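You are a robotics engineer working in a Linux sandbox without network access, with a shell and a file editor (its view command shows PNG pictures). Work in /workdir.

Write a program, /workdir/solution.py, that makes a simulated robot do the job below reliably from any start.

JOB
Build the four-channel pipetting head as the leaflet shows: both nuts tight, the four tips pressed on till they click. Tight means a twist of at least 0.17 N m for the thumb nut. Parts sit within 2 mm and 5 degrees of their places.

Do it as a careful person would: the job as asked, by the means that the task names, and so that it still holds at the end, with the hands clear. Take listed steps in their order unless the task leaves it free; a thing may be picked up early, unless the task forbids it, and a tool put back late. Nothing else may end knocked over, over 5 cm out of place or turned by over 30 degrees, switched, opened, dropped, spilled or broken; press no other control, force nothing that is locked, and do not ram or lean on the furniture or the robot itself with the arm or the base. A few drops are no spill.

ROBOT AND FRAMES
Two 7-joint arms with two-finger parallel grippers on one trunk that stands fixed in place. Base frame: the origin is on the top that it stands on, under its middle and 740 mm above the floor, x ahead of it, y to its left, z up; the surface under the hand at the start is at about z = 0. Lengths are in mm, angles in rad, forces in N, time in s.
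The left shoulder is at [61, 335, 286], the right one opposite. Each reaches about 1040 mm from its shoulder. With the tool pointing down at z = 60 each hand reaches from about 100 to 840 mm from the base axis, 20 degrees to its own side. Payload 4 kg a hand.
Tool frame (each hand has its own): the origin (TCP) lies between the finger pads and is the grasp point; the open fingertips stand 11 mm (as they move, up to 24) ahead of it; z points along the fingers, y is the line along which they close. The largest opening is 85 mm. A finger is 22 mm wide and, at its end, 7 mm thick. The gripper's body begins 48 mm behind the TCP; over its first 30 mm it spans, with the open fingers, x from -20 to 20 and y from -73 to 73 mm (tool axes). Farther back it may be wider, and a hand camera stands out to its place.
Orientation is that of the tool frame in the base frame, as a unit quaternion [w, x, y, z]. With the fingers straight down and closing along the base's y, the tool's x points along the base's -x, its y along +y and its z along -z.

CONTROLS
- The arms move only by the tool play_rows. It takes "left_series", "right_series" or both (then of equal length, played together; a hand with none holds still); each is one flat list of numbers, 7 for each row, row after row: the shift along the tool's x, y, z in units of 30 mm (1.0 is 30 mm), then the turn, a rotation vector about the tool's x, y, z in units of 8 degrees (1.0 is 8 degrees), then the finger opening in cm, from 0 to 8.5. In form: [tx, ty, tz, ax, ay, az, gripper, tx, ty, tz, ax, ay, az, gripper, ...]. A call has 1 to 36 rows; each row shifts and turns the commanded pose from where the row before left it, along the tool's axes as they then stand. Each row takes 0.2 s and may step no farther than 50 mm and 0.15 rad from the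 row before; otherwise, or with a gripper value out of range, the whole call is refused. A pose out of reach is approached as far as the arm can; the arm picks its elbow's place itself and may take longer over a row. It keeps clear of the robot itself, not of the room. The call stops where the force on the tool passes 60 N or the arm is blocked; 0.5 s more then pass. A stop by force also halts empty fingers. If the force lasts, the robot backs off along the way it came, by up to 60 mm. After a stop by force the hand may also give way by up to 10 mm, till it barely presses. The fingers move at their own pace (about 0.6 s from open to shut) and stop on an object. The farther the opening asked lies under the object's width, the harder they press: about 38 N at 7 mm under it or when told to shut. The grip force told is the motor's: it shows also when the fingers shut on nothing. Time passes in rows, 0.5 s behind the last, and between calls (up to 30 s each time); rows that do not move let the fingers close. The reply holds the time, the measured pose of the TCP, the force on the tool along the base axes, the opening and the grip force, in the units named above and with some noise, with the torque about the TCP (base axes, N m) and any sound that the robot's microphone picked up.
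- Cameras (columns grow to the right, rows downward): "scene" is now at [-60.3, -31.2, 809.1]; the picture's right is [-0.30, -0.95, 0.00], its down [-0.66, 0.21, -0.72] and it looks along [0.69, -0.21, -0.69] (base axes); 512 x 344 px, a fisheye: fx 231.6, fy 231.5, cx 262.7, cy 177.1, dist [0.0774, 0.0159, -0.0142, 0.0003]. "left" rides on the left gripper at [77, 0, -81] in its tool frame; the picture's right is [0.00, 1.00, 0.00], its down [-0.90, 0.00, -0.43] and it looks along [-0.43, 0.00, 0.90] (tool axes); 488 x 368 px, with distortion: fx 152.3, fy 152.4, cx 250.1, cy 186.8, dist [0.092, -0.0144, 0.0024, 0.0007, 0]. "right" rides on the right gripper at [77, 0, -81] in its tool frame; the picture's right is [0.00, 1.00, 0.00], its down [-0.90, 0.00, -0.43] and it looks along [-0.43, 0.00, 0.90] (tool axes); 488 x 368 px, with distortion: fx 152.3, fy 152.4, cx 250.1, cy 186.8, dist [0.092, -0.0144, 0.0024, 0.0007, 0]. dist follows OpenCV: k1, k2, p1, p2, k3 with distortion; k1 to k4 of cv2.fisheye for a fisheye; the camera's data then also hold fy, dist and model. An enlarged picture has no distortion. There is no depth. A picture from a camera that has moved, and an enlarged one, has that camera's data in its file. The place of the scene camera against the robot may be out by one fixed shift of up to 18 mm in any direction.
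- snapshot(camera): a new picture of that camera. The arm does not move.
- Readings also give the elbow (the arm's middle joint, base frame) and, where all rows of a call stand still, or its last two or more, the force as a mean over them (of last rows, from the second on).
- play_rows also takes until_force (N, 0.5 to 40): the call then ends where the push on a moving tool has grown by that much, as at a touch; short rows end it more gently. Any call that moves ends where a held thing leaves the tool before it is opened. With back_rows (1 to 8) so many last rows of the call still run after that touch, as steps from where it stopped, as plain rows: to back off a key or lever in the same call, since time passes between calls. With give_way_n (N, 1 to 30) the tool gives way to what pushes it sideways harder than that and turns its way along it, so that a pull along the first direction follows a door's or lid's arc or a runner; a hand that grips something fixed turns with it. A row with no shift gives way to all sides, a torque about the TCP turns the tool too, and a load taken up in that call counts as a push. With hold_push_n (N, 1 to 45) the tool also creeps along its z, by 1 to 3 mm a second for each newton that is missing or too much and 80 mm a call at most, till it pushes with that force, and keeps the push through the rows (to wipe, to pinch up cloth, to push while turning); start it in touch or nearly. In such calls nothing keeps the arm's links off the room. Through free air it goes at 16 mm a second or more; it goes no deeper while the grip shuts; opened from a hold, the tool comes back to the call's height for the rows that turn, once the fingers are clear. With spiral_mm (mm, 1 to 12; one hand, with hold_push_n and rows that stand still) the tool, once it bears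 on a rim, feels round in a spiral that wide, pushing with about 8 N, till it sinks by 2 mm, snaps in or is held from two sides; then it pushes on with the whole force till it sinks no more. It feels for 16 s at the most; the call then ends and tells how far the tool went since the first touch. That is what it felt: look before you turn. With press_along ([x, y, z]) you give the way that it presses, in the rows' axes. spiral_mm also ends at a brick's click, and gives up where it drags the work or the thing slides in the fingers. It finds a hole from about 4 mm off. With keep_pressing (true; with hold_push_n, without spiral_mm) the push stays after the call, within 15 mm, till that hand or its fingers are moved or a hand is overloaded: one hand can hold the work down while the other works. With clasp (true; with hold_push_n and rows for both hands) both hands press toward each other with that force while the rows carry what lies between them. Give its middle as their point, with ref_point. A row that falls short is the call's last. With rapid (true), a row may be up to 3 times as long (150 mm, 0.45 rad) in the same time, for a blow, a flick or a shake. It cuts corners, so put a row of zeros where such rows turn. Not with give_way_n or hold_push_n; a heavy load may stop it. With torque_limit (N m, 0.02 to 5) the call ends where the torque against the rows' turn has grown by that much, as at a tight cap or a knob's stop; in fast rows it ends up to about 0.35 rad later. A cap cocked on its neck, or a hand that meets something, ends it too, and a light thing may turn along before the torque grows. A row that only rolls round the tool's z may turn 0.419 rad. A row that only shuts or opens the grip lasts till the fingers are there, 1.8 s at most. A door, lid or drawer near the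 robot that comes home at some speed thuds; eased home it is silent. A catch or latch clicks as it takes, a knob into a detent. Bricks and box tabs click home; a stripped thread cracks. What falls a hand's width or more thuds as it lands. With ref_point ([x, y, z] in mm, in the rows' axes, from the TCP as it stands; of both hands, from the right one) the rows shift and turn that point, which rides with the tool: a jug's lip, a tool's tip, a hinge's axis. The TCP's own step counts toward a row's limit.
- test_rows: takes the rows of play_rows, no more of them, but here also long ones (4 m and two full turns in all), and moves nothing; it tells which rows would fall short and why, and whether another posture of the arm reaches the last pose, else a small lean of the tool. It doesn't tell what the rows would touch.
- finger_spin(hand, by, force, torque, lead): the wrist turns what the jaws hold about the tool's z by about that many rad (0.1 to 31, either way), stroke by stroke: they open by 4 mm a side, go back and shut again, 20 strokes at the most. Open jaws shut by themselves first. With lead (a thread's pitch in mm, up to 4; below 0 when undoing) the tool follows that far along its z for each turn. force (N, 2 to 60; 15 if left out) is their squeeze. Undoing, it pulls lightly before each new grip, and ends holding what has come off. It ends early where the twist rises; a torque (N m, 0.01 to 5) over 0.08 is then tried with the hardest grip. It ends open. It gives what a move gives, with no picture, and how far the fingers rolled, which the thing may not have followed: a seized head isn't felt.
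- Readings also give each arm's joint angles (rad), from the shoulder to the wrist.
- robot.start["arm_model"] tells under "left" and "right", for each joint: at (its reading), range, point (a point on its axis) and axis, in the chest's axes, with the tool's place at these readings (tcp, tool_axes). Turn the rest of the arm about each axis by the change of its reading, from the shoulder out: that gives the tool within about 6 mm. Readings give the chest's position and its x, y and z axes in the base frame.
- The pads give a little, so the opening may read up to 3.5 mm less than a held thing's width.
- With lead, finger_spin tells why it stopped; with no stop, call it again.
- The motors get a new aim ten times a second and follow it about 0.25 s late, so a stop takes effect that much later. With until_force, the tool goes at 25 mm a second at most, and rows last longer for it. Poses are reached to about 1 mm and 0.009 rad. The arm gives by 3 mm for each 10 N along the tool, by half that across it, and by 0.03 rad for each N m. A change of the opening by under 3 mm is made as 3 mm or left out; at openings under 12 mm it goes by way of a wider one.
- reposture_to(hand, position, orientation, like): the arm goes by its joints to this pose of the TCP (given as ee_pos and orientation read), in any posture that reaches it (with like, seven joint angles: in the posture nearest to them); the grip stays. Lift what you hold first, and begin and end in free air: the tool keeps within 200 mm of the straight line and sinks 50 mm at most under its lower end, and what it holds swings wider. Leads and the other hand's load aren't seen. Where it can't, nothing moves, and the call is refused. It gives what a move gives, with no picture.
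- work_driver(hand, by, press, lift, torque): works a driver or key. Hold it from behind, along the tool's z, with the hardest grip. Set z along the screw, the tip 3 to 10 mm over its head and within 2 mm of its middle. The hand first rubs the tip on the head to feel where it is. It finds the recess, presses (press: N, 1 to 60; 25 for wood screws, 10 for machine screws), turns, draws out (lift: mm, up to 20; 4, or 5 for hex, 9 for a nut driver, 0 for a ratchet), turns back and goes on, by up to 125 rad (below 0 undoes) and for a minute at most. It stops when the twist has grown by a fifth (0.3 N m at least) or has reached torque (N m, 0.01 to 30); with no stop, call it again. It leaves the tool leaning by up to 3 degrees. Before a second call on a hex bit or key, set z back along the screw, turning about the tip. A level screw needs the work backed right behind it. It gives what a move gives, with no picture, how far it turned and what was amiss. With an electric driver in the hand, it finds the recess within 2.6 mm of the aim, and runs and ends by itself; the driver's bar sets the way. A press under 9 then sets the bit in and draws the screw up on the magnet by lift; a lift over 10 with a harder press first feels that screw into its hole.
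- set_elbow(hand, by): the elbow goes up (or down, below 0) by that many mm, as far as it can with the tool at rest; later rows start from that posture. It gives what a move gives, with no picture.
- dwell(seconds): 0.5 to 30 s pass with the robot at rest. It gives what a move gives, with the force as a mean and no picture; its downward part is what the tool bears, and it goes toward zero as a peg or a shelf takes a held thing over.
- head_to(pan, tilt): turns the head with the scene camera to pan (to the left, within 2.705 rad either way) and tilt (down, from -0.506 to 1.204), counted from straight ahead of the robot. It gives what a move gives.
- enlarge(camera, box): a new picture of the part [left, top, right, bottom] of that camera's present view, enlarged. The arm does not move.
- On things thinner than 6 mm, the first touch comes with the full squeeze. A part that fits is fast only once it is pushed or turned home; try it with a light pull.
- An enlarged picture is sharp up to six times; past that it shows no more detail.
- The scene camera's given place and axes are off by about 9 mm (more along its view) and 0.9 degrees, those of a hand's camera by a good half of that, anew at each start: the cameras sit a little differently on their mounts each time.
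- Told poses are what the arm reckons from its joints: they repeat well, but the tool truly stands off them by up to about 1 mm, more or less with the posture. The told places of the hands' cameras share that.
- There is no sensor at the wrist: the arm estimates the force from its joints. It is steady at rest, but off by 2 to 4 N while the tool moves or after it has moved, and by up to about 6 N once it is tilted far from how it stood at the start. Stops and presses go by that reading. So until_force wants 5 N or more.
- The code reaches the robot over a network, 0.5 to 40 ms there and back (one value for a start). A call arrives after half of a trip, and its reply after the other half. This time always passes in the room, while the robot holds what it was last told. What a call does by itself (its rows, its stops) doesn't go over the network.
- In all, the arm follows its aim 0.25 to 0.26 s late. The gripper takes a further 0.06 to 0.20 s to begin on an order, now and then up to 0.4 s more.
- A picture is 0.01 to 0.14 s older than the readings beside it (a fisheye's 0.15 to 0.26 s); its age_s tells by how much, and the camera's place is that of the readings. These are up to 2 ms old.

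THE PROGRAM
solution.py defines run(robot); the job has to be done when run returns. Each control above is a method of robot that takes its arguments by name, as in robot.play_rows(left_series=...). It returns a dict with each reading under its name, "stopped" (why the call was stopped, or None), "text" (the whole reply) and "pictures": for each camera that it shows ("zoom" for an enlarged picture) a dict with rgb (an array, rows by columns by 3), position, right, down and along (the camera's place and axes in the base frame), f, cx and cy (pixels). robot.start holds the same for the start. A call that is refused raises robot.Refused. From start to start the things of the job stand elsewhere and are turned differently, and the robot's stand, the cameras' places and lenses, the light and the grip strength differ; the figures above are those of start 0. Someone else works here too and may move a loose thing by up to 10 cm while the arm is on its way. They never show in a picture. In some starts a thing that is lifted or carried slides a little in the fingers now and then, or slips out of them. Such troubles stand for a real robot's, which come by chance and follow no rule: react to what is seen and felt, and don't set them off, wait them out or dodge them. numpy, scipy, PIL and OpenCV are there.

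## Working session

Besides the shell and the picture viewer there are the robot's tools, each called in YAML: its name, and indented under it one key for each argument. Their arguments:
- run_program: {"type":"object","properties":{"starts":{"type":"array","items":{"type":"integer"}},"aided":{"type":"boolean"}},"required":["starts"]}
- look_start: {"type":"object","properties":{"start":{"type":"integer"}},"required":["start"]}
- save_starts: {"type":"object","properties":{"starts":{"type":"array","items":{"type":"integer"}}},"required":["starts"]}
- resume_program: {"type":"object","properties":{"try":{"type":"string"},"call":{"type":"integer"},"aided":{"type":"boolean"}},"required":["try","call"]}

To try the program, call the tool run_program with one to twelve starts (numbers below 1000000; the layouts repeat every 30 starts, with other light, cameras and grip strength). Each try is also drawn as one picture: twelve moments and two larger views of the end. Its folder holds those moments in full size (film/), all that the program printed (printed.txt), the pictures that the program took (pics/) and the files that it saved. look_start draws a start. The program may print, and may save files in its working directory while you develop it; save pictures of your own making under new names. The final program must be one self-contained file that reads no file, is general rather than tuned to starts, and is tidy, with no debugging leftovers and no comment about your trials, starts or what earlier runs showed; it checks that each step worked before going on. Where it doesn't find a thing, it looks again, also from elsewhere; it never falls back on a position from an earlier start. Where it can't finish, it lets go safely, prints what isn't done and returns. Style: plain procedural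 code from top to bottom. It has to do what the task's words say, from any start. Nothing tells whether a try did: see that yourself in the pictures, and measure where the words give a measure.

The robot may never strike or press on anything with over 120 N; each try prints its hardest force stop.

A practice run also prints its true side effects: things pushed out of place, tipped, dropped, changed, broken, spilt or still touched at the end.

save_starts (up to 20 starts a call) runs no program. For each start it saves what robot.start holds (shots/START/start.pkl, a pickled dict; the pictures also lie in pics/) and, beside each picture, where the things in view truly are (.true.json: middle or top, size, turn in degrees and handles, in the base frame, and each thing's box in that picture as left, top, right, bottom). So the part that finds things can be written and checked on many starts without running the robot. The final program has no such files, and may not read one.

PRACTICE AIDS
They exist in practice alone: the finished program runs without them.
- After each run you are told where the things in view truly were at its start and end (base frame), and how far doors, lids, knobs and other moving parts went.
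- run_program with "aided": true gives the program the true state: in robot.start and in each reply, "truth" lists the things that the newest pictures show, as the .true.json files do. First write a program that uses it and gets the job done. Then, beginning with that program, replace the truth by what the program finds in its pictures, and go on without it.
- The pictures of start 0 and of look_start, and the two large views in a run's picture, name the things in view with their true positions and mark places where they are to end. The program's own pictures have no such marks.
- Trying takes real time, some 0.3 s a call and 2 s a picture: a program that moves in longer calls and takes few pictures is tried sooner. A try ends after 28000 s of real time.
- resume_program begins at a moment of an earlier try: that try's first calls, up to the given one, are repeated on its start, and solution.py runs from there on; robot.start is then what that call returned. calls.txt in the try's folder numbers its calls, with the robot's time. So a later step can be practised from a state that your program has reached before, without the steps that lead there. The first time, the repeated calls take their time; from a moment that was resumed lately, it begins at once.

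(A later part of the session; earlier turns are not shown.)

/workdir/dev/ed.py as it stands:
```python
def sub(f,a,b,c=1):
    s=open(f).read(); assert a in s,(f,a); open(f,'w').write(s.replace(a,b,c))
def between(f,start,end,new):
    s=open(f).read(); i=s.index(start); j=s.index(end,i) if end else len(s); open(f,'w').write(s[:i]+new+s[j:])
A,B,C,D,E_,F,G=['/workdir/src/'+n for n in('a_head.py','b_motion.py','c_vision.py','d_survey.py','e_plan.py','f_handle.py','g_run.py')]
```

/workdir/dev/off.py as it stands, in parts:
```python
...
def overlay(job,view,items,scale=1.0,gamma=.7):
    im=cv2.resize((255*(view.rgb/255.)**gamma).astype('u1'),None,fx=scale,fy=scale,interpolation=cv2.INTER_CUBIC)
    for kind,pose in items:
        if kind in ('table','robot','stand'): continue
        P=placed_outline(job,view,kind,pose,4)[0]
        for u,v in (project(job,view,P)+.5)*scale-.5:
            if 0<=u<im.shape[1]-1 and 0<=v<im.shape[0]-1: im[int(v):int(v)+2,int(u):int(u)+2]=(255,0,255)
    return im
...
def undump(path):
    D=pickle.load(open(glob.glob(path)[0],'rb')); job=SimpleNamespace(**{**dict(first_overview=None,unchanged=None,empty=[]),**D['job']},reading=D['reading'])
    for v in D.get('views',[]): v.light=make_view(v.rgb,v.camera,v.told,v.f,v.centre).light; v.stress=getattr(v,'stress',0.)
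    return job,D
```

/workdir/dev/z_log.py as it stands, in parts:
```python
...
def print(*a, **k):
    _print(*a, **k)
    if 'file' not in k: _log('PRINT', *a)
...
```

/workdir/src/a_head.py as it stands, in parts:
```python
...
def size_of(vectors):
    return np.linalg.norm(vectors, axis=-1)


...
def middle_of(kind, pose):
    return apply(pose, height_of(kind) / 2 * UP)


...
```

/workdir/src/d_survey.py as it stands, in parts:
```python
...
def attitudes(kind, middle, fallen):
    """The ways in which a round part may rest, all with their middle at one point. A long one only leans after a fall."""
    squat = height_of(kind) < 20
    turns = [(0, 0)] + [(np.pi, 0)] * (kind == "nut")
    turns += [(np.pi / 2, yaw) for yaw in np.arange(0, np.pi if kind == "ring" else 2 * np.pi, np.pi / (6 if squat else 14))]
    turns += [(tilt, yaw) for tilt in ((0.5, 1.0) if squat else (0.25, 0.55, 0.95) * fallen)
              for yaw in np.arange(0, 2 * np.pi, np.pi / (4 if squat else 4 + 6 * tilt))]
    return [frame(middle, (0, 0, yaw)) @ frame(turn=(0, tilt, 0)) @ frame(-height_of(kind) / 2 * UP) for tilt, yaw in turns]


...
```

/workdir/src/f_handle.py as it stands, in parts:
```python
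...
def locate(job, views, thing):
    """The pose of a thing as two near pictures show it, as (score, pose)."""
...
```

```bash
cd /workdir && cat src/f_handle.py; cat dev/z_log.py dev/z_drop.py dev/off.py dev/e10.py dev/e17.py
```

```text
# ---------------------------------------------------------------- handling the parts

def span_of(kind):
    """The width of a picture that shows a part and a little around it."""
    return 250 if kind in PLATE_HOLES else 55 + height_of(kind)


def locate(job, views, thing):
    """The pose of a thing as two near pictures show it, as (score, pose)."""
    kind, near = thing.kind, views[-1]
    if kind in PLATE_HOLES:
        poses, reach = [thing.pose @ spin(yaw) for yaw in np.arange(-0.09, 0.1, 0.03)], 14
    else:
        fallen = tilt_of(thing.pose) > 0.1 and kind not in FALLS_BACK
        poses = [resting(job, near, kind, pose) for pose in attitudes(kind, middle_of(kind, thing.pose), fallen)]
        reach = 26 if fallen else 12
    found = []
    for _, pose in search(job, [near], kind, [thing.pose], reach)[:1] + search(job, [near], kind, poses, reach, 4):
        pose = fit(job, [near], kind, pose, SLIDE_AND_TURN, (8, 4))[1]
        ray = unit(middle_of(kind, pose) - camera_pose(job, near)[:3, 3])
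        pose = search(job, views[:1], kind, [pose], 14, axes=[ray])[0][1]
        found.append(fit(job, views, kind, pose, ANY_WAY, (8, 5, 3, 2, 2)))
    score, pose = best_of(found)
    pose = right_way_up(kind, pose)
    lowest, support = lowest_point(kind, pose), support_under(job, pose[:3, 3])
    stored = ON_STAND if kind in PLATE_HOLES else IN_RACK.get(kind, 0) * (support > 0)
    floor = min(support, stored, key=lambda height: abs(height - lowest))
    if tilt_of(pose) < 0.3 and abs(floor - lowest) < 9:
        yaw = heading((thing.pose if kind in PROFILE else pose)[:2, 0])
        level = resting(job, near, kind, frame(middle_of(kind, pose) - height_of(kind) / 2 * UP, yaw * UP), floor)
        level = fit(job, views, kind, level, SLIDE if kind in PROFILE else SLIDE_AND_TURN, (8, 5, 3, 2))
        if level[0] > score - 0.08:
            return level
    return score * (lowest > -4), resting(job, near, kind, pose, floor) if abs(floor - lowest) < 3.5 else pose


def examine(job, thing, hand, hover):
    """Looks at a thing from aside and from the hovering pose and notes where it is."""
    middle, others = middle_of(thing.kind, thing.pose), [other for other in job.things if other is not thing]
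    asides = np.array([hover @ frame(shift) for shift in product((-35, 0, 35), (-55, 0, 55), (-70, -35))])
    eyes = (asides @ job.mount[hand])[:, :3, 3]
    parallax = size_of(unit(eyes - middle) - unit((hover @ job.mount[hand])[:3, 3] - middle))
    costs = hardship(hand, asides, job.opening[hand], job.things) + 8 * np.abs(parallax - 0.36) - asides[:, 2, 3] / 100
    costs += [room_at(others, np.linspace(middle, eye, 25)[2:]).min() < 7 for eye in eyes]
    go_to_easiest(job, [(cost, hand, pose) for cost, pose in zip(costs, asides)])
    views = [look_at(job, hand, middle, span_of(thing.kind) + 20)]
    travel(job, hand, hover)
    views.append(look_at(job, hand, middle, span_of(thing.kind)))
    score, pose = locate(job, views, thing)
    error = (middle_of(thing.kind, pose) - middle) * [1, 1, 0]
    as_expected = size_of(error) < 9 and abs(tilt_of(pose) - tilt_of(thing.pose)) < 0.2
    if score < (0.24 if as_expected else 0.38):
        job.empty.append(middle)
        lose(job, thing)
        raise Trouble(f"the {NAME[thing.kind]} is not where it was")
    if thing.seen_by == "scene" and as_expected:
        for other in others:
            if other.seen_by == "scene" and size_of(other.pose[:3, 3] - middle) < 130:
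                other.pose = shifted(other.pose, error)
    thing.pose, thing.seen_by, thing.examined = pose, hand, True


def settled(kind, hold):
    """The hold once the pads have drawn the part into their middle plane."""
    height = np.clip(apply(inverse(hold), 12 * UP)[2], *GRIP[kind][1:3])
    return hold_at(kind, lean_of(hold), apply(hold, height * UP)[::2], height)


def is_gripping(job, hand, kind):
    return -4 < job.reading[hand + "_opening"] - GRIP[kind][0] < 2.5


def picture_of_held(job):
    """A picture of the held part, with the camera's place in the tool frame. The part slides up and down in it."""
    held = job.held
    view = look_at(job, held.hand, middle_of(held.kind, measured(job, held.hand) @ held.hold), span_of(held.kind))
    view.told, view.stress = inverse(measured(job, held.hand)) @ view.told, 3.0
    return view


def slid_hold(job, views, knocked):
    """The hold that the pictures show, if it is clearly another than the one noted; else None. A part that has
    only been carried can have slid downward; one that has knocked against something can also have turned."""
    kind, hold = job.held.kind, job.held.hold
    x, y, z = np.eye(3)
    down = unit(-measured(job, job.held.hand)[2, :3] * [1, 0, 1])
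    noted = search(job, views, kind, [hold], 0.9, axes=[x, y])[0][0]
    if knocked:
        poses = [frame(14 * z, lean * y) @ frame(-14 * z) @ hold for lean in np.arange(-0.6, 0.61, 0.05)]
        rough, free = search(job, views, kind, poses, 16, 6, axes=[z], pitch=0.7), twists([x, 0.5 * y, 3 * z], [0.1 * y])
    else:
        rough = search(job, views, kind, [shifted(hold, 8 * down)], 8, 3, axes=[down], pitch=0.5)
        free = twists([0.1 * x, 0.3 * y, 3 * down])
    score, seen = best_of(fit(job, views, kind, pose, free) for _, pose in rough)
    return settled(kind, seen) if score > max(0.3, 1.25 * noted) else None


def check_hold(job, knocked):
    """Checks that the part is still in the fingers and follows it if it has slid, once a second picture against
    another background agrees. Tells whether it has slid."""
    held = job.held
    if not is_gripping(job, held.hand, held.kind):
        raise Trouble(f"the {NAME[held.kind]} has slipped out")
    views, here = [picture_of_held(job)], job.aim[held.hand]
    if slid_hold(job, views, knocked) is None:
        return False
    go_to_easiest(job, [(0, held.hand, shifted(here @ frame((0, aside, 0)), 30 * UP)) for aside in (40, -40, 0)])
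    hold = slid_hold(job, views + [picture_of_held(job)], knocked)
    travel(job, held.hand, here)
    if hold is not None:
        held.hold = hold
    return hold is not None


def withdraw(job, hand, kind):
    """Opens the fingers and draws them back."""
    set_fingers(job, hand, GRIP[kind][0] + SPARE)
    job.held = None
    move(job, hand, swing(hand, job.aim[hand], job.aim[hand] @ frame(-HOVER * UP), 14.0), 3)


def grasp(job, thing, hand, pose):
    """Grips a thing at this pose of the tool and lifts it."""
    kind = thing.kind
    travel(job, hand, pose @ frame(-HOVER * UP), 0)
    arrived = feel_toward(job, hand, pose, 9, 4.0) < 3
    if arrived:
        set_fingers(job, hand, GRIP[kind][0] - 7)
    lose(job, thing)
    if not arrived or not is_gripping(job, hand, kind):
        job.barred[hand].append(pose)
        withdraw(job, hand, kind)
        raise Trouble(f"the fingers did not get round the {NAME[kind]}")
    job.held = SimpleNamespace(kind=kind, hand=hand, hold=settled(kind, inverse(measured(job, hand)) @ thing.pose))
    move(job, hand, swing(hand, job.aim[hand], shifted(job.aim[hand], 25 * UP), 8.0))


def pick_up(job, things, seat):
    """Takes up the handiest of the things and gives the plan that it was gripped for; None if none can be gripped."""
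    looked = None
    for _ in range(14):
        plans = []
        for thing in sorted(things, key=lambda thing: (thing is not looked, tilt_of(thing.pose) > 0.1)):
            plans += filter(None, [best_plan(job, thing, seat)])
            if plans and (plans[-1].cost < 3.5 or thing is looked):
                break
        if not plans:
            return None
        plan = min(plans, key=lambda plan: plan.cost)
        thing, hand, hover = plan.thing, plan.hand, plan.grasp @ frame(-HOVER * UP)
        job.opening[hand] = GRIP[thing.kind][0] + SPARE
        if not route(job, hand, hover, plan.grasp):
            job.barred[hand].append(plan.grasp)
        elif looked is thing and thing.seen_by == hand and size_of(hover[:3, 3] - job.aim[hand][:3, 3]) < 40:
            grasp(job, thing, hand, plan.grasp)
            return plan
        else:
            examine(job, thing, hand, hover)
            looked = thing
    return None


def carry_over(job, goals, height, knocked=False):
    """Carries the held part to this height over the easiest of the goals, and gives the pose it is to have there."""
    held = job.held
    for _ in range(3):
        choices = tool_poses(job, held.hand, held.kind, held.hold, goals, job.things)[:24:3]
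        pose = next((pose for _, pose in choices if route(job, held.hand, shifted(pose, height * UP), pose)), None)
        if pose is None:
            break
        goal = pose @ held.hold
        travel(job, held.hand, shifted(pose, height * UP))
        if not check_hold(job, knocked) or abs(lean_of(held.hold) - lean_of(inverse(pose) @ goal)) < 0.1:
            return goal
    raise Trouble(f"the {NAME[held.kind]} cannot be put there as it is held")


def set_down(job, goals):
    """Puts the held part down at one of the goals on the table."""
    held = job.held
    goal = carry_over(job, goals, 25)
    move(job, held.hand, steps(job.aim[held.hand], shifted(goal, 12 * UP) @ inverse(held.hold), 6.0))
    feel_toward(job, held.hand, shifted(goal, -0.7 * UP) @ inverse(held.hold), 8, 2.0)
    pose = right_way_up(held.kind, measured(job, held.hand) @ held.hold)
    if held.kind in FALLS_BACK and tilt_of(pose) < 0.8:
        pose = frame(pose[:3, 3])
    thing = add_thing(job, held.kind, shifted(pose, -lowest_point(held.kind, pose) * UP), held.hand)
    withdraw(job, held.hand, held.kind)
    if score_at(job, held.hand, held.kind, thing.pose, 5) < 0.3:
        lose(job, thing)


def nudge(job, thing):
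    """Slides a part that no grip can reach a little way, to be looked for anew."""
    job.opening = dict.fromkeys(HANDS, 0.0)
    for _, hand, start, shift in pushes(job, thing)[:12]:
        if route(job, hand, shifted(start, HOVER * UP), start):
            travel(job, hand, shifted(start, HOVER * UP))
            if feel_toward(job, hand, start, 8) < 2:
                feel_toward(job, hand, shifted(start, shift), 12)
            lose(job, thing)
            move(job, hand, steps(job.aim[hand], shifted(job.aim[hand], HOVER * UP), 8.0))
            return
    raise Trouble(f"the {NAME[thing.kind]} cannot be reached")


def foot_height(job):
    return (measured(job, job.held.hand) @ job.held.hold)[2, 3]


def slide_in(job, seat):
    """Lowers the held part into its place; where it is stopped, it tries a little to each side in turn."""
    held = job.held
    hand, kind = held.hand, held.kind
    clear, above = height_of("base") + 12 - SEAT[kind], MOUTH[kind] + 10 - SEAT[kind]
    depth = SEAT[kind] + FIRST_TOUCH.get(kind, 0)
    step = 1.1 if kind == "piston" else 1.6
    offsets = [(0, 0), (0, 0)] + [(ring * step, turn * np.pi / 3 + ring / 2) for ring in (1, 2) for turn in range(6)]
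    for count, (radius, angle) in enumerate(offsets):
        if count % 3 == 1 or count == 0:
            goal = carry_over(job, [(0, seat)], clear, count > 0)
        pose = shifted(goal, radius * np.array([np.cos(angle), np.sin(angle), 0])) @ inverse(held.hold)
        move(job, hand, swing(hand, job.aim[hand], shifted(pose, above * UP), 20.0), 2)
        feel_toward(job, hand, shifted(pose, (FIRST_TOUCH.get(kind, 0) - 2.5) * UP), 9)
        if not is_gripping(job, hand, kind):
            raise Trouble(f"the {NAME[kind]} has slipped out")
        if foot_height(job) < depth + min(8, 0.6 * (MOUTH[kind] - depth)):
            if foot_height(job) > depth + 1.5:
                feel_toward(job, hand, shifted(pose, (FIRST_TOUCH.get(kind, 0) - 2.5) * UP), 12, 1.5)
            return
        move(job, hand, steps(job.aim[hand], shifted(job.aim[hand], (MOUTH[kind] + 10 - foot_height(job)) * UP), 6.0))
    raise Trouble(f"the {NAME[kind]} does not go in")


def press_till_click(job):
    hand = job.held.hand
    for force in (22, 32, 40):
        if "snap" not in job.reading["text"]:
            feel_toward(job, hand, shifted(job.aim[hand], -14 * UP), force, 1.5)
    if "snap" not in job.reading["text"] and not 0 < SEAT["tip"] + 1.2 - foot_height(job) < 3:
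        raise Trouble("the tip does not click")


def score_at(job, hand, kind, pose, reach):
    """How well a hand's camera shows a part within reach of a pose."""
    view = look_at(job, hand, middle_of(kind, pose), span_of(kind))
    return fit(job, [view], kind, search(job, [view], kind, [pose], reach)[0][1], twists(0.5 * np.eye(3)))[0]


def mount(job, place):
    """Puts the held part in its place, lets go of it and checks that it stays."""
    hand, kind = job.held.hand, job.held.kind
    seat = seat_of(job.base[hand], kind, place)
    slide_in(job, seat)
    if kind == "tip":
        press_till_click(job)
    thing = add_thing(job, kind, shifted(seat, FIRST_TOUCH["nut"] * UP * (kind == "nut")))
    withdraw(job, hand, kind)
    if score_at(job, hand, kind, thing.pose, 1.5) < 0.17:
        travel(job, hand, shifted(job.aim[hand], 50 * UP) @ spin(-np.copysign(1.2, roll_of(hand, job.aim[hand]))))
        if score_at(job, hand, kind, thing.pose, 1.5) < 0.17:
            lose(job, thing)
            raise Trouble(f"the {NAME[kind]} is not in its place")


def wind_back(job, hand):
    """Turns the open hand about its axis to where the last joint has room for a whole stroke."""
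    turn = -SIDE[hand] * job.reading[hand + "_joint angles"][6] - WOUND_BACK
    move(job, hand, [job.aim[hand] @ spin(share * turn) for share in np.linspace(0, 1, 3 + int(abs(turn) / 0.11))], 3)


def spin_nut(job, hand, angle, torque):
    """Turns the nut between the fingers by up to this angle. Tells whether the twist has risen to the torque."""
    wind_back(job, hand)
    job.reading = job.robot.finger_spin(hand=hand, by=angle, force=15, torque=torque, lead=THREAD_PITCH)
    job.aim[hand] = measured(job, hand)
    return "rose to the torque" in job.reading["text"]


def tighten(job, nut, place):
    """Runs a nut down its stud till the twist has risen, gives it a last hard turn and checks that it has come down."""
    for torque in (NUT_TORQUE, NUT_TORQUE, 0.18):
        starts = {hand: tool_pose(hand, apply(job.base[hand], (place, 0, nut.pose[2, 3] + 28)), WOUND_BACK) for hand in HANDS}
        job.opening = dict.fromkeys(HANDS, GRIP["nut"][0] + 8)
        hand = go_to_easiest(job, [(strain(hand, pose) + size_of(pose[:3, 3] - job.aim[hand][:3, 3]) / 1500, hand,
                                    shifted(pose, 30 * UP)) for hand, pose in starts.items()], 0)
        feel_toward(job, hand, starts[hand], 9)
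        tight = any(spin_nut(job, hand, 16, torque) for _ in range(4))
        if tight:
            spin_nut(job, hand, 0.6, LAST_TORQUE)
        withdraw(job, hand, "nut")
        wind_back(job, hand)
        seat = seat_of(job.base[hand], "nut", place)
        view = look_at(job, hand, middle_of("nut", seat), span_of("nut"))
        nut.pose = search(job, [view], "nut", [shifted(seat, 3 * UP)], 6, axes=[UP])[0][1]
< truncated lines 296-309 >
...* np.eye(3)[:2]] + twists(1.5 * np.eye(3))
    for seat in [seat_of(base, "tip", place) for place in CHANNELS]:
        leans = [seat @ frame(turn=(x, y, 0)) for x, y in product(np.arange(-0.12, 0.121, 0.015), repeat=2)]
        pose = fit(job, views, "tip", best_of((scores(job, views, "tip", lean, blur=2.0)[0], lean) for lean in leans)[1], free)[1]
        found += [(seat, pose)] * bool(tilt_of(pose) > MOST_TILT)
    return found


def ease_upright(job, hand, seat, pose):
    """Takes a leaning tip near its point and brings it upright in ever smaller circles, since it springs back."""
    height, others = 62.0, [thing for thing in job.things if size_of(thing.pose[:3, 3] - seat[:3, 3]) > 9]
    upright = tool_poses(job, hand, "tip", hold_at("tip", 0, (0, fingertip(0) - 2), height), [(0, seat)], others)[0][1]
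    lean = height * (pose[:3, 2] - UP)
    job.opening[hand] = GRIP["tip"][0] + SPARE
    travel(job, hand, shifted(upright, lean + HOVER * UP), 0)
    if feel_toward(job, hand, shifted(upright, lean), 9, 4.0) < 3:
        set_fingers(job, hand, 0.0)
        turns = heading(lean) + np.linspace(0, 6 * np.pi, 32)
        radii = np.linspace(6, 0, 32)
        play(job, hand, [shifted(upright, (r * np.cos(turn), r * np.sin(turn), 0)) for r, turn in zip(radii, turns)], 2)
    withdraw(job, hand, "tip")


def line_up_the_tips(job):
    """A tip stays as it clicked, so each is measured, and set straight if it leans."""
    hand = min(HANDS, key=lambda hand: strain(hand, tool_pose(hand, apply(job.base[hand], 250 * UP), 0)) + is_parked(job, hand) / 2)
    for _ in range(3):
        leaning = leaning_tips(job, hand)
        if not leaning:
            return
        for seat, pose in leaning:
            ease_upright(job, hand, seat, pose)
    if leaning_tips(job, hand):
        raise Trouble("a tip still leans a little")




# ======== dev instrumentation
import os, time, pickle
os.makedirs('dbg', exist_ok=True)
np.set_printoptions(precision=2, suppress=True, linewidth=250)
_D = SimpleNamespace(n=0, truth=[], job=None, t0=time.time(), calls=0, fits=[], f=open('log.txt', 'w'))
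_NM = {'piston': 'piston', 'ring': 'seal ring', 'cylinder': 'cylinder', 'guide': 'guide plate', 'clamp': 'clamp plate', 'tip': 'pipette tip', 'nut': 'thumb nut'}
def _log(*a):
    print('%6.1f c%d' % (_D.job.reading.get('clock', 0) if _D.job else 0, _D.calls), *a, file=_D.f, flush=True)
_print = print
def print(*a, **k):
    _print(*a, **k)
    if 'file' not in k: _log('PRINT', *a)
def _show(job, views, items, tag, scale=1.0):
    ims = []
    for view in views:
        im = (255 * (view.rgb / 255.) ** .7).astype('u1')
        if tag.startswith('upd'): im[view.hidden > 0] //= np.array([1, 1, 2], 'u1')
        for kind, pose in items:
            if kind in ('table', 'robot', 'stand'): continue
            if apply(inverse(camera_pose(job, view)), pose[:3, 3])[2] < 30: continue
            for u, v in project(job, view, placed_outline(job, view, kind, pose, 6)[0]):
                if 0 <= u < im.shape[1] - 2 and 0 <= v < im.shape[0] - 2: im[int(v):int(v) + 2, int(u):int(u) + 2] = (255, 0, 255)
        ims.append(im)
    _D.n += 1
    name = 'dbg/%03d_%s.jpg' % (_D.n, tag)
    cv2.imwrite(name, np.hstack([cv2.resize(i, ims[0].shape[1::-1]) for i in ims])[..., ::-1], [1, 88])
    return name[4:]
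def _true(kind, pose):
    m = middle_of(kind, pose)
    c = [(size_of(m - t['centre']), t) for t in _D.truth if t['name'] == _NM.get(kind)]
    if not c: return ''
    t = min(c, key=lambda e: e[0])[1]
    return f"TRUE d={m - t['centre']} tilt {t.get('tilt')}"
def _dump(job, tag, **k):
    if not DUMP: return
    for v in k.get('views', []): v.maps = {}; v.masked = {}
    light = [(v, v.light) for v in k.get('views', [])]
    for v, _ in light: v.light = None
    pickle.dump(dict(job={a: (None if a in ('first_overview', 'unchanged') else b) for a, b in vars(job).items() if a not in ('robot', 'lens', 'reading')}, reading={a: b for a, b in job.reading.items() if a not in ('pictures', 'truth')}, truth=_D.truth, **k), open('dbg/%03d_%s.pkl' % (_D.n + 1, tag), 'wb'))
    for v, l in light: v.light = l
DUMP = True
class _Robot:
    def __init__(s, r): s._r = r; s.start = r.start; s.Refused = r.Refused
    def __getattr__(s, name):
        def call(**k):
            _D.calls += 1
            try: out = getattr(s._r, name)(**k)
            except s.Refused as e:
                _log('REFUSED', name, str(e)[:200]); raise
            if out.get('truth'): _D.truth = out['truth']
            text = out.get('text', '')
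            heard = [l for l in text.split('\n') if 'heard' in l]
            if heard or out.get('stopped') and 'as much as was asked' not in out['stopped']: _log('   ', name, 'stopped:', out.get('stopped'), *heard)
            if name == 'test_rows' and 'short' in text: _log('    test_rows', text[:260].replace('\n', ' '))
            if name in ('finger_spin', 'set_elbow', 'reposture_to'):
                h = k['hand']; _log('   ', name, h, out['clock'], np.array(out.get(h + '_joint angles')), out.get(h + '_ee_pos'), *[l for l in text.split('\n') if l.startswith(('fingers', 'strokes'))])
            return out
        return call
def _wrap(name):
    def deco(f):
        old = globals()[name]
        globals()[name] = lambda *a, **k: f(old, *a, **k)
    return deco
@_wrap('begin')
def _(old, robot):
    _D.job = old(_Robot(robot)); return _D.job
@_wrap('fit')
def _(old, job, views, kind, pose, free, *a, **k):
    if k.get('calibrate'): _dump(job, 'calib', views=views, pose=pose)
    out = old(job, views, kind, pose, free, *a, **k); _D.last = (views, kind, out); _D.fits = _D.fits[-8:] + [out]
    if k.get('calibrate'):
        c = job.correction[views[0].camera]
        _log('calib', views[0].camera, '%.2f' % out[0], out[1][:3, 3], '%.4f' % heading(out[1][:2, 0]), c[:3, 3], turn_of(c) * 1000, _show(job, views, [(kind, out[1])], 'calib'))
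    return out
@_wrap('update')
def _(old, job, view, first):
    before = list(job.things); _dump(job, 'ovw', views=[view]); _D.before = before; old(job, view, first)
@_wrap('find_missing')
def _(old, job, view):
    before = getattr(_D, 'before', None) or list(job.things); _D.before = None; t0 = time.time()
    if view.camera != 'scene': _dump(job, 'upd', views=[view])
    old(job, view)
    _log('update', view.camera, 'masked' if job.unchanged else '', 'gone', [(t.kind, t.pose[:3, 3]) for t in before if not any(t is u for u in job.things)], 'missing', missing(job), _show(job, [view], [(t.kind, t.pose) for t in job.things], 'upd'), '%.0fs' % (time.time() - t0))
    new = [t for t in job.things if not any(t is u for u in before)]
    if len(new) < 8:
        for t in new: _log('    new', t.kind, t.pose[:3, 3], 'tilt %.2f' % tilt_of(t.pose), _true(t.kind, t.pose))
@_wrap('nudge')
def _(old, job, thing):
    _log('NUDGE', thing.kind, thing.pose[:3, 3]); _dump(job, 'nudge', thing=thing); old(job, thing)
@_wrap('locate')
def _(old, job, views, thing):
    _dump(job, 'loc', views=views, thing=thing); s, p = old(job, views, thing)
    _log('locate', thing.kind, views[0].camera, '%.2f' % s, p[:3, 3], 'tilt %.2f' % tilt_of(p), 'moved', middle_of(thing.kind, p) - middle_of(thing.kind, thing.pose), _true(thing.kind, p), _show(job, views, [(thing.kind, p)], 'loc'))
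    return s, p
@_wrap('slid_hold')
def _(old, job, views, knocked):
    k, hold, tool = job.held.kind, job.held.hold, measured(job, job.held.hand); _dump(job, 'held', views=views, hold=hold)
    _D.fits = []; r = old(job, views, knocked); s, h = best_of(_D.fits)
    _log('  held', len(views), '%.2f' % search(job, views, k, [hold], 0.9, axes=np.eye(3)[:2])[0][0], '%.2f' % s, 'd', h[:3, 3] - hold[:3, 3], 'dlean %.3f' % (lean_of(h) - lean_of(hold)), 'open', job.reading[job.held.hand + '_opening'], _true(k, tool @ hold), _show(job, views, [(k, h)], 'held'))
    return r
@_wrap('check_hold')
def _(old, job, knocked):
    b = job.held.hold; r = old(job, knocked)
    if r: _log('  SLID', job.held.hold[:3, 3] - b[:3, 3], '%.3f' % (lean_of(job.held.hold) - lean_of(b)))
    return r
@_wrap('move')
def _(old, job, hand, path, rest=0):
    try: old(job, hand, path, rest)
    except Trouble:
        _log('  MOVEFAIL', hand, 'at', measured(job, hand)[:3, 3], 'goal', path[-1][:3, 3], turn_of(inverse(path[-1]) @ measured(job, hand)), np.array(job.reading[hand + '_joint angles']), [l for l in job.reading['text'].split('\n') if not l.startswith(('left_', 'right_', 'chest', 'head', 'clock'))]); raise
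@_wrap('grasp')
def _(old, job, thing, hand, pose):
    h = inverse(pose) @ thing.pose
    _log('grasp', thing.kind, hand, 'hold', h[:3, 3], 'lean %.2f tilt %.2f roll %.2f strain %.2f' % (lean_of(h), np.pi - tilt_of(pose), roll_of(hand, pose), strain(hand, pose)))
    return old(job, thing, hand, pose)
@_wrap('feel_toward')
def _(old, job, hand, goal, force, *a):
    r = old(job, hand, goal, force, *a); m = measured(job, hand)
    _log('  feel', force, 'touch' if job.reading['stopped'] else '', 'off', m[:3, 3] - goal[:3, 3], 'F', job.reading[hand + '_ft_force'], 'foot %.1f' % foot_height(job) if job.held else '')
    return r
@_wrap('score_at')
def _(old, job, hand, kind, seat, reach):
    r = old(job, hand, kind, seat, reach); views, _, (s, p) = _D.last; _dump(job, 'seat', views=views, kind=kind, seat=seat)
    _log('seat', kind, '%.2f' % s, p[:3, 3] - seat[:3, 3], _true(kind, seat), _show(job, views, [(kind, p)], 'seat'), 'real %.0f' % (time.time() - _D.t0))
    return r
@_wrap('tighten')
def _(old, job, nut, place):
    try: old(job, nut, place)
    finally: _log('tightened', nut.pose[:3, 3], _true('nut', nut.pose))
@_wrap('set_down')
def _(old, job, goals):
    old(job, goals); t = job.things[-1]; _log('set_down', t.kind, t.pose[:3, 3], '%.2f' % tilt_of(t.pose))
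@_wrap('best_plan')
def _(old, job, thing, seat):
    t = time.time(); p = old(job, thing, seat)
    if p is None or not p.direct or time.time() - t > 3: _log('  plan', thing.kind, thing.pose[:3, 3], p and (p.hand, round(p.cost, 1), p.direct), '%.0fs' % (time.time() - t))
    return p
@_wrap('leaning_tips')
def _(old, job, hand):
    r = old(job, hand); views = _D.last[0]; _dump(job, 'tips', views=views)
    for (s, p), place in zip(_D.fits[-4:], CHANNELS):
        seat = seat_of(job.base[hand], 'tip', place)
        _log('  tip', '%.2f' % s, middle_of('tip', p) - middle_of('tip', seat), 'tilt %.1f' % np.degrees(tilt_of(p)), _true('tip', p))
    _log('leaning', len(r), hand, _show(job, views, [('tip', p) for s, p in _D.fits[-4:]], 'tips'))
    return r

# ======== dev: simulated slips
_X = SimpleNamespace(rng=None, rows=None, p={'piston': .3, 'tip': .3, 'guide': .35, 'clamp': .35, 'nut': .35, 'cylinder': .2, 'ring': .1}, n={})
@_wrap('grasp')
def _(old, job, thing, hand, pose):
    if _X.rng is None: _X.rng = np.random.default_rng(int(abs(job.base['left'][0, 3] * 1e4)))
    _X.rows = None
    if _X.rng.random() < _X.p[thing.kind] and _X.n.get(thing.kind, 0) < 2: _X.rows = int(_X.rng.integers(3, 22))
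    return old(job, thing, hand, pose)
@_wrap('move')
def _(old, job, hand, path, rest=0):
    if _X.rows is not None and job.held and job.held.hand == hand:
        if _X.rows >= len(path): _X.rows -= len(path)
        else:
            k, _X.rows = _X.rows, None
            _X.n[job.held.kind] = _X.n.get(job.held.kind, 0) + 1
            if k: play(job, hand, path[:k])
            shut = job.opening[hand]; job.opening[hand] = shut + 14
            _log('DROP', job.held.kind, (measured(job, hand) @ job.held.hold)[:3, 3])
            play(job, hand, path[k:k + 2], 3); set_fingers(job, hand, shut)
            raise Trouble('simulated slip')
    return old(job, hand, path, rest)
# offline harness
import glob,pickle,sys,time,os
for f in sorted(glob.glob('/workdir/src/*.py')): exec(compile(open(f).read(),f,'exec'))
np.set_printoptions(precision=2,suppress=True,linewidth=200)
def overlay(job,view,items,scale=1.0,gamma=.7):
    im=cv2.resize((255*(view.rgb/255.)**gamma).astype('u1'),None,fx=scale,fy=scale,interpolation=cv2.INTER_CUBIC)
    for kind,pose in items:
        if kind in ('table','robot','stand'): continue
        P=placed_outline(job,view,kind,pose,4)[0]
        for u,v in (project(job,view,P)+.5)*scale-.5:
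            if 0<=u<im.shape[1]-1 and 0<=v<im.shape[0]-1: im[int(v):int(v)+2,int(u):int(u)+2]=(255,0,255)
    return im
def load(n):
    L=pickle.load(open(glob.glob(f'/workdir/runs/01[56]_start{n}/survey.pkl')[0],'rb'))
    job=SimpleNamespace(reading=L['reading'],things=[],correction={c:np.eye(4) for c in ('scene','left','right')},table_colour={},aim={},opening={h:40 for h in HANDS},held=None)
    view=stitch([make_view(t['rgb'],'scene',told_pose(t),t['f'],(t['cx'],t['cy'])) for t in L['tiles']])
    note_table_colour(job,[view])
    add_thing(job,'table',np.eye(4));add_thing(job,'robot',np.eye(4))
    return L,job,view
def undump(path):
    D=pickle.load(open(glob.glob(path)[0],'rb')); job=SimpleNamespace(**{**dict(first_overview=None,unchanged=None,empty=[]),**D['job']},reading=D['reading'])
    for v in D.get('views',[]): v.light=make_view(v.rgb,v.camera,v.told,v.f,v.centre).light; v.stress=getattr(v,'stress',0.)
    return job,D
# re-run locate on all loc dumps, compare with truth
exec(open('dev/off.py').read())
NM={'piston':'piston','ring':'seal ring','cylinder':'cylinder','guide':'guide plate','clamp':'clamp plate','tip':'pipette tip','nut':'thumb nut'}
for p in sorted(glob.glob(sys.argv[1])):
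    job,D=undump(p); th=D['thing']
    if th.kind not in sys.argv[2].split(','): continue
    s,pose=locate(job,D['views'],th); m=middle_of(th.kind,pose)
    c=[m-t['centre'] for t in D['truth'] if t['name']==NM[th.kind]]; c=[e for e in c if size_of(e)<15]
    print(p[5:16],p[-11:-8],th.kind,'%.2f'%s,pose[:3,3],'tilt %.2f'%tilt_of(pose),c[0] if c else '')
# masked overview search on dumps: first overview vs later ones
exec(open('dev/off.py').read())
for run in sys.argv[1:]:
    fs=[f for f in sorted(glob.glob(f'runs/{run}/dbg/*_upd.pkl')) if os.path.getsize(f)>3e6]
    job,D=undump(fs[0]); v0=D['views'][0]; t=time.time(); update(job,v0,None); print(run,'first',missing(job),'%.0fs'%(time.time()-t))
    first=SimpleNamespace(light=v0.light.astype(np.float16),hidden=v0.hidden); del v0
    for f in fs[1:4]:
        job,D=undump(f); v=D['views'][0]
        job.things=[t for t in job.things if not(t.seen_by and t.kind=='piston' and t.pose[0,3]>485 and tilt_of(t.pose)>1)]
        before=list(job.things); m=missing(job); t=time.time(); update(job,v,first)
        print(' ',f[-11:],m,'->',missing(job),'%.0fs'%(time.time()-t),[(t.kind,middle_of(t.kind,t.pose),'%.2f'%tilt_of(t.pose)) for t in job.things if not any(t is u for u in before)],'gone',[t.kind for t in before if not any(t is u for u in job.things)],flush=True)
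        im=overlay(job,v,[(t.kind,t.pose) for t in job.things]); im[job.unchanged.hidden==0]//=np.array([1,1,2],'u1'); cv2.imwrite(f'/tmp/{run}_{f[-11:-8]}.jpg',im[...,::-1])
```

```bash
cd /workdir && python3 - <<'E'
exec(open('dev/ed.py').read())
sub(C,"((0.5, 1.0) if squat else (0.25, 0.55, 0.95) * fallen)","((0.5, 1.0) if squat else (0.25, 0.55, 0.95) if fallen else ())")
E
grep -n "\* bool\|\* (" src/*.py | head -30; time python3 dev/e10.py 'runs/028_start4[1579]/dbg/*_loc.pkl' piston 2>&1 | tail -70
```

```text
src/a_head.py:150:    pose[:3, 3] = start[:3, 3] + share * (end[:3, 3] - start[:3, 3])
src/a_head.py:168:    flat = [x, y] + shrink * (out / np.abs(out).max(axis=1, keepdims=True) * [length, width] + out * radius)
src/b_motion.py:146:    marks = [tool_pose(hand, at[:3], at[6], at[3:6]) for at in first + shares[:, None] * (last - first)]
src/b_motion.py:151:    return [tool_pose(hand, at[:3], at[6], at[3:6]) for at in first + shares[:, None] * (last - first)]
src/b_motion.py:244:        stops = [way_out(job, hand, start), *[job.ready[hand]] * (detour - 1), way_out(job, hand, goal)] if detour else []
src/c_vision.py:29:    return camera[:3, 3] + ray * (height - camera[2, 3]) / ray[2]
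src/c_vision.py:115:    points = start + (np.arange(count)[:, None] + 0.5) / count * (end - start)
src/c_vision.py:124:        half = np.array([-y * (length - 9), x * (width - 9), 0]) / 2
src/c_vision.py:150:            cosine = (here[0] + wide / rise * (eye[2] - here[1])) / max(np.hypot(*eye[:2]), 1e-6)
src/c_vision.py:151:            for sign in (-1, 1) * bool(abs(cosine) < 1):
src/c_vision.py:253:        total += edges / shown * (0.3 + 0.7 * np.minimum(1.3 * tint / shown, 1))
src/c_vision.py:284:    merit = np.where((middle > left) & (middle >= right), np.sqrt(middle) * np.exp(-0.85 * (marks[2:-2] / reach) ** 2), 0)
src/c_vision.py:289:    trust = inside * (merit[pick] > 0) * (middle[pick] > 0.02) * np.minimum(middle[pick] / 0.08, 1)
src/d_survey.py:37:    turns = [(0, 0)] + [(np.pi, 0)] * (kind == "nut")
src/d_survey.py:92:            found.append(best_of((score - 0.04 * (tilt_of(pose) > 0.1), pose) for score, pose in fits))
src/e_plan.py:44:            cost = 2 * strains ** 2 / len(moves) + np.exp(-gap / 4).sum(axis=0) * (0.3 if back or up else 1)
src/e_plan.py:58:        costs += 0.6 * (gaps(things, poses, sight).min(axis=0) < 0)
src/e_plan.py:117:                cost = effort + grasps[0][0] + 0.5 * put_cost - 0.4 * (thing.seen_by == hand)
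src/e_plan.py:154:        costs = hardship(hand, poses, job.opening[hand], job.things) + 2 * (np.pi - tilt_of(poses)) ** 2
src/e_plan.py:155:        costs += 2 * (gaps(job.things, poses, sight).min(axis=0) < 0) + size_of(poses[:, :3, 3] - job.aim[hand][:3, 3]) / 700
src/e_plan.py:177:                costs += hardship(hand, shifted(starts, share * (length + 7) * way), 0.0, others, ((0, 0), (0, 25))) / 4
src/f_handle.py:26:    stored = ON_STAND if kind in PLATE_HOLES else IN_RACK.get(kind, 0) * (support > 0)
src/f_handle.py:34:    return score * (lowest > -4), resting(job, near, kind, pose, floor) if abs(floor - lowest) < 3.5 else pose
src/f_handle.py:227:        if foot_height(job) < depth + min(8, 0.6 * (MOUTH[kind] - depth)):
src/f_handle.py:257:    thing = add_thing(job, kind, shifted(seat, FIRST_TOUCH["nut"] * UP * (kind == "nut")))
src/f_handle.py:313:        found += [(seat, pose)] * bool(tilt_of(pose) > MOST_TILT)
src/f_handle.py:321:    lean = height * (pose[:3, 2] - UP)
src/g_run.py:56:    base = add_thing(job, "base", shifted(pose, -pose[2, 3] * UP) @ spin(np.pi * (pose[:3, 1] @ pose[:3, 3] < 0)))
src/g_run.py:149:            set_down(job, [(cost + 10 * (size_of(pose[:3, 3] - middle) < 150), pose) for cost, pose in plan.goals])
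Traceback (most recent call last):
  File "/workdir/dev/e10.py", line 7, in <module>
    s,pose=locate(job,D['views'],th); m=middle_of(th.kind,pose)
           ~~~~~~^^^^^^^^^^^^^^^^^^^
  File "/workdir/src/f_handle.py", line 15, in locate
    poses = [resting(job, near, kind, pose) for pose in attitudes(kind, middle_of(kind, thing.pose), fallen)]
                                                        ~~~~~~~~~^^^^^^^^^^^^^^^^^^^^^^^^^^^^^^^^^^^^^^^^^^^
  File "/workdir/src/d_survey.py", line 39, in attitudes
    turns += [(tilt, yaw) for tilt in ((0.5, 1.0) if squat else (0.25, 0.55, 0.95) * fallen)
                                                                ~~~~~~~~~~~~~~~~~~~^~~~~~~~
TypeError: can't multiply sequence by non-int of type 'numpy.bool'Traceback (most recent call last):
  File "<stdin>", line 2, in <module>
  File "<string>", line 2, in sub
AssertionError: ('/workdir/src/c_vision.py', '((0.5, 1.0) if squat else (0.25, 0.55, 0.95) * fallen)')

real	0m0.317s
user	0m0.499s
sys	0m0.024s
```

```bash
cd /workdir && for s in 41 45 47 49; do echo == $s; grep -h "locate piston\|DROP" runs/028_start$s/log.txt | cut -c1-200; done
```

```text
== 41
 161.1 c90 locate piston right 0.53 [274.37 267.79   4.  ] tilt 0.00 moved [2.58 0.89 0.  ] TRUE d=[ 0.37 -0.21 -0.5 ] tilt 0 004_loc.jpg
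 188.3 c112 locate piston right 0.51 [275.04 225.2    4.  ] tilt 0.00 moved [-0.98 -1.36  0.  ] TRUE d=[ 0.04 -0.8  -0.5 ] tilt 0 007_loc.jpg
 215.7 c134 locate piston right 0.61 [273.72 309.95   4.  ] tilt 0.00 moved [1.22 1.53 0.  ] TRUE d=[-0.28 -0.05 -0.5 ] tilt 0 010_loc.jpg
 225.5 c143 DROP piston [216.73 276.16  49.4 ]
 277.8 c176 locate piston right 0.47 [274.86 183.42   4.  ] tilt 0.00 moved [-1.08  0.21  0.  ] TRUE d=[-0.14 -0.58 -0.5 ] tilt 0 013_loc.jpg
 288.6 c185 DROP piston [277.81  94.44 170.59]
== 45
 156.1 c90 locate piston left 0.63 [345.11 216.01   4.  ] tilt 0.00 moved [-1.19 -1.13  0.  ] TRUE d=[ 0.11  0.01 -0.5 ] tilt 0 004_loc.jpg
 182.5 c112 locate piston left 0.60 [345.35 131.69   4.  ] tilt 0.00 moved [1.07 0.42 0.  ] TRUE d=[ 0.35 -0.31 -0.5 ] tilt 0 007_loc.jpg
 209.1 c134 locate piston left 0.63 [345.24 173.91   4.  ] tilt 0.00 moved [-0.16  0.21  0.  ] TRUE d=[ 0.24 -0.09 -0.5 ] tilt 0 010_loc.jpg
 236.5 c156 locate piston left 0.57 [345.13 257.73   4.  ] tilt 0.00 moved [ 0.14 -0.49  0.  ] TRUE d=[ 0.13 -0.27 -0.5 ] tilt 0 013_loc.jpg
 244.4 c164 DROP piston [345.32 257.85  29.8 ]
 300.5 c186 DROP guide [455.57  54.35  50.5 ]
 748.4 c368 DROP guide [455.19  54.43  45.19]
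== 47
 273.7 c157 locate piston right 0.62 [179.32  43.98   4.  ] tilt 0.00 moved [-2.71  1.54  0.  ] TRUE d=[ 0.32 -0.02 -0.5 ] tilt 0 017_loc.jpg
 282.6 c166 DROP piston [178.91  44.36 108.9 ]
 304.4 c180 locate piston right 0.60 [146.96  70.81   4.  ] tilt 0.00 moved [-0.83 -0.04  0.  ] TRUE d=[-0.04 -0.19 -0.5 ] tilt 0 019_loc.jpg
 314.1 c189 DROP piston [163.55  50.47 169.6 ]
 373.2 c221 locate piston right 0.58 [114.68  97.94   4.  ] tilt 0.00 moved [-0.    0.27  0.  ] TRUE d=[-0.32 -0.06 -0.5 ] tilt 0 022_loc.jpg
 399.8 c243 locate piston right 0.64 [211.6   17.23   4.  ] tilt 0.00 moved [0.82 0.15 0.  ] TRUE d=[-0.4   0.23 -0.5 ] tilt 0 025_loc.jpg
 438.9 c270 locate piston left 0.33 [203.05 210.95   7.2 ] tilt 1.58 moved [ 1.38  1.02 -0.32] TRUE d=[-0.59  0.47  0.68] tilt 93 028_loc.jpg
 482.7 c298 locate piston left 0.34 [202.66 210.04   7.09] tilt 1.58 moved [ 1.24  2.86 -0.14] TRUE d=[ 0.61 -0.35  0.86] tilt 93 031_loc.jpg
 522.8 c324 locate piston right 0.51 [ 547.   -471.04    0.  ] tilt 0.00 moved [-1.26 -0.25 -0.04] TRUE d=[ 0.   -0.04 -0.5 ] tilt 0 034_loc.jpg
 559.7 c349 locate piston left 0.16 [110.49  15.43  19.  ] tilt 1.55 moved [12.37  9.36  0.82] TRUE d=[-4.57  7.21  1.82] tilt 93 037_loc.jpg
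 654.1 c399 locate piston left 0.16 [96.91 12.5  15.47] tilt 1.57 moved [ 0.41  7.74 -3.46] TRUE d=[-18.25   4.88  -2.46] tilt 93 042_loc.jpg
 701.2 c427 locate piston left 0.16 [135.44 -31.9   16.4 ] tilt 1.59 moved [-20.46  -7.35  -3.57] TRUE d=[-40.46 -10.5   -2.57] tilt 93 045_loc.jpg
 747.0 c455 locate piston left 0.16 [94.71  0.75 14.31] tilt 1.57 moved [-0.57 -3.71 -4.62] TRUE d=[-20.44  -6.94  -3.62] tilt 93 048_loc.jpg
 793.1 c483 locate piston left 0.18 [97.15 12.31 14.89] tilt 1.57 moved [-1.66  7.36 -4.01] TRUE d=[-18.05   4.88  -3.01] tilt 93 051_loc.jpg
 839.9 c511 locate piston left 0.17 [92.07  0.38 13.78] tilt 1.58 moved [-3.16 -4.11 -5.75] TRUE d=[-23.09  -7.22  -4.75] tilt 93 054_loc.jpg
 889.5 c539 locate piston left 0.18 [96.95 12.24 15.01] tilt 1.58 moved [-0.42  7.31 -4.27] TRUE d=[-18.2    4.6   -3.27] tilt 93 057_loc.jpg
 986.3 c589 locate piston left 0.16 [116.92  16.08  23.65] tilt 1.57 moved [23.25 10.15  4.78] TRUE d=[2.07 6.49 5.78] tilt 93 062_loc.jpg
1031.9 c617 locate piston left 0.15 [97.29 12.83 16.51] tilt 1.57 moved [ 1.93  8.63 -2.62] TRUE d=[-17.92   5.5   -1.62] tilt 93 065_loc.jpg
1075.8 c645 locate piston left 0.15 [130.8  -30.92  15.54] tilt 1.58 moved [-22.92  -5.27  -3.76] TRUE d=[-42.83  -8.36  -2.76] tilt 93 068_loc.jpg
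== 49
 157.6 c89 locate piston right 0.65 [266.84 285.57   4.  ] tilt 0.00 moved [ 2.5   0.71 -0.  ] TRUE d=[-0.16 -0.43 -0.5 ] tilt 0 004_loc.jpg
 168.8 c98 DROP piston [279.08  73.07 169.7 ]
 188.4 c111 locate piston right 0.64 [259.99 327.08   4.  ] tilt 0.00 moved [-0.55  0.11 -0.  ] TRUE d=[-0.01  0.08 -0.5 ] tilt 0 006_loc.jpg
 215.9 c133 locate piston right 0.64 [273.54 243.95   4.  ] tilt 0.00 moved [ 0.19 -0.33 -0.  ] TRUE d=[ 0.54 -0.05 -0.5 ] tilt 0 009_loc.jpg
 225.3 c142 DROP piston [274.2  244.15 170.4 ]
 245.4 c155 locate piston right 0.55 [280.55 202.79   4.  ] tilt 0.00 moved [-1.36  0.35 -0.  ] TRUE d=[ 0.55 -0.21 -0.5 ] tilt 0 011_loc.jpg
 284.6 c182 locate piston left 0.56 [280.03  60.33  30.  ] tilt 0.00 moved [-0.29  1.71  0.  ] TRUE d=[ 0.03  0.33 -0.5 ] tilt 0 014_loc.jpg
 319.1 c207 locate piston right 0.54 [274.7  226.27  12.  ] tilt 0.00 moved [-0.3   0.03  0.  ] TRUE d=[ 0.7  -0.73 -0.5 ] tilt 0 017_loc.jpg
 397.1 c263 DROP ring [405.38 128.5  135.5 ]
 668.8 c457 DROP cylinder [ 186.01 -251.29  170.9 ]
 726.6 c502 DROP clamp [440.07 244.26 164.2 ]
1225.6 c617 DROP tip [ 311.51 -263.58   25.7 ]
1384.1 c727 DROP tip [358.4 -72.1 169.9]
```

```bash
cd /workdir && python3 - <<'E'
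exec(open('dev/ed.py').read())
sub(D,"((0.5, 1.0) if squat else (0.25, 0.55, 0.95) * fallen)","((0.5, 1.0) if squat else (0.25, 0.55, 0.95) if fallen else ())")
E
time python3 dev/e10.py 'runs/028_start4[1579]/dbg/*_loc.pkl' piston 2>&1 | tail -70
```

```text
028_start41 004 piston 0.53 [274.37 267.79   4.  ] tilt 0.00 [ 0.37 -0.21 -0.5 ]
028_start41 007 piston 0.51 [275.04 225.2    4.  ] tilt 0.00 [ 0.04 -0.8  -0.5 ]
028_start41 010 piston 0.61 [273.72 309.95   4.  ] tilt 0.00 [-0.28 -0.05 -0.5 ]
028_start41 013 piston 0.47 [274.86 183.42   4.  ] tilt 0.00 [-0.14 -0.58 -0.5 ]
028_start45 004 piston 0.63 [345.11 216.01   4.  ] tilt 0.00 [ 0.11  0.01 -0.5 ]
028_start45 007 piston 0.60 [345.35 131.69   4.  ] tilt 0.00 [ 0.35 -0.31 -0.5 ]
028_start45 010 piston 0.63 [345.24 173.91   4.  ] tilt 0.00 [ 0.24 -0.09 -0.5 ]
028_start45 013 piston 0.57 [345.13 257.73   4.  ] tilt 0.00 [ 0.13 -0.27 -0.5 ]
028_start47 017 piston 0.62 [179.32  43.98   4.  ] tilt 0.00 [ 0.32 -0.02 -0.5 ]
028_start47 019 piston 0.60 [146.96  70.81   4.  ] tilt 0.00 [-0.04 -0.19 -0.5 ]
028_start47 022 piston 0.58 [114.68  97.94   4.  ] tilt 0.00 [-0.32 -0.06 -0.5 ]
028_start47 025 piston 0.64 [211.6   17.23   4.  ] tilt 0.00 [-0.4   0.23 -0.5 ]
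028_start47 028 piston 0.29 [203.47 211.1    7.03] tilt 1.57 [-1.28  0.6   0.95]
028_start47 031 piston 0.38 [202.73 210.23   7.94] tilt 1.62 [ 0.07 -0.15 -0.03]
028_start47 034 piston 0.51 [ 547.   -471.04    0.  ] tilt 0.00 [ 0.   -0.04 -0.5 ]
028_start47 037 piston 0.22 [108.82   4.02  12.95] tilt 1.57 [-6.2  -4.38 -5.16]
028_start47 042 piston 0.20 [122.4    4.78  19.27] tilt 1.59 [ 7.32 -3.32  0.56]
028_start47 045 piston 0.20 [124.05   5.2   19.  ] tilt 1.55 [ 8.93 -2.67  1.73]
028_start47 048 piston 0.20 [120.71   4.58  19.24] tilt 1.59 [ 5.59 -3.32  0.62]
028_start47 051 piston 0.19 [108.44   4.42  13.19] tilt 1.58 [-6.55 -4.19 -5.05]
028_start47 054 piston 0.21 [122.49   4.34  19.  ] tilt 1.57 [ 7.35 -3.4   1.16]
028_start47 057 piston 0.22 [107.54   3.32  12.03] tilt 1.56 [-7.45 -5.33 -5.61]
028_start47 062 piston 0.20 [118.84   4.62  19.1 ] tilt 1.58 [ 3.76 -3.49  0.83]
028_start47 065 piston 0.19 [120.8    4.54  19.14] tilt 1.58 [ 5.69 -3.39  0.77]
028_start47 068 piston 0.20 [121.41   4.68  19.14] tilt 1.58 [ 6.29 -3.22  0.78]
028_start49 004 piston 0.65 [266.84 285.57   4.  ] tilt 0.00 [-0.16 -0.43 -0.5 ]
028_start49 006 piston 0.64 [259.99 327.08   4.  ] tilt 0.00 [-0.01  0.08 -0.5 ]
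028_start49 009 piston 0.64 [273.54 243.95   4.  ] tilt 0.00 [ 0.54 -0.05 -0.5 ]
028_start49 011 piston 0.55 [280.55 202.79   4.  ] tilt 0.00 [ 0.55 -0.21 -0.5 ]
028_start49 014 piston 0.56 [280.03  60.33  30.  ] tilt 0.00 [ 0.03  0.33 -0.5 ]
028_start49 017 piston 0.54 [274.7  226.27  12.  ] tilt 0.00 [ 0.7  -0.73 -0.5 ]
real	0m14.142s
user	0m14.169s
sys	0m0.160s
```

```bash
cd /workdir && cat > dev/e18.py <<'E'
# re-run locate on one dump and draw
exec(open('dev/off.py').read())
NM={'piston':'piston','ring':'seal ring','cylinder':'cylinder','guide':'guide plate','clamp':'clamp plate','tip':'pipette tip','nut':'thumb nut'}
rows=[]
for p in sys.argv[1:]:
    job,D=undump(p); th=D['thing']
    s,pose=locate(job,D['views'],th); m=middle_of(th.kind,pose)
    print(p,s,pose[:3,3],pose[:3,2],[(t['centre'],t.get('tilt'),t.get('turn')) for t in D['truth'] if t['name']==NM[th.kind] and size_of(m-t['centre'])<40])
    rows.append(np.hstack([cv2.resize(overlay(job,v,[(th.kind,pose)]),(600,600)) for v in D['views']]))
cv2.imwrite('/tmp/o.jpg',np.vstack(rows)[...,::-1])
E
python3 dev/e18.py runs/028_start47/dbg/042_loc.pkl runs/028_start47/dbg/028_loc.pkl
```

```text
runs/028_start47/dbg/042_loc.pkl 0.2042665463202653 [122.4    4.78  19.27] [ 0.99  0.17 -0.02] [([156.0, 15.0, 18.0], 93, None)]
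runs/028_start47/dbg/028_loc.pkl 0.2945752278952741 [203.47 211.1    7.03] [ 0.01 -1.   -0.  ] [([205.0, 169.0, 6.0], 93, None)]
```

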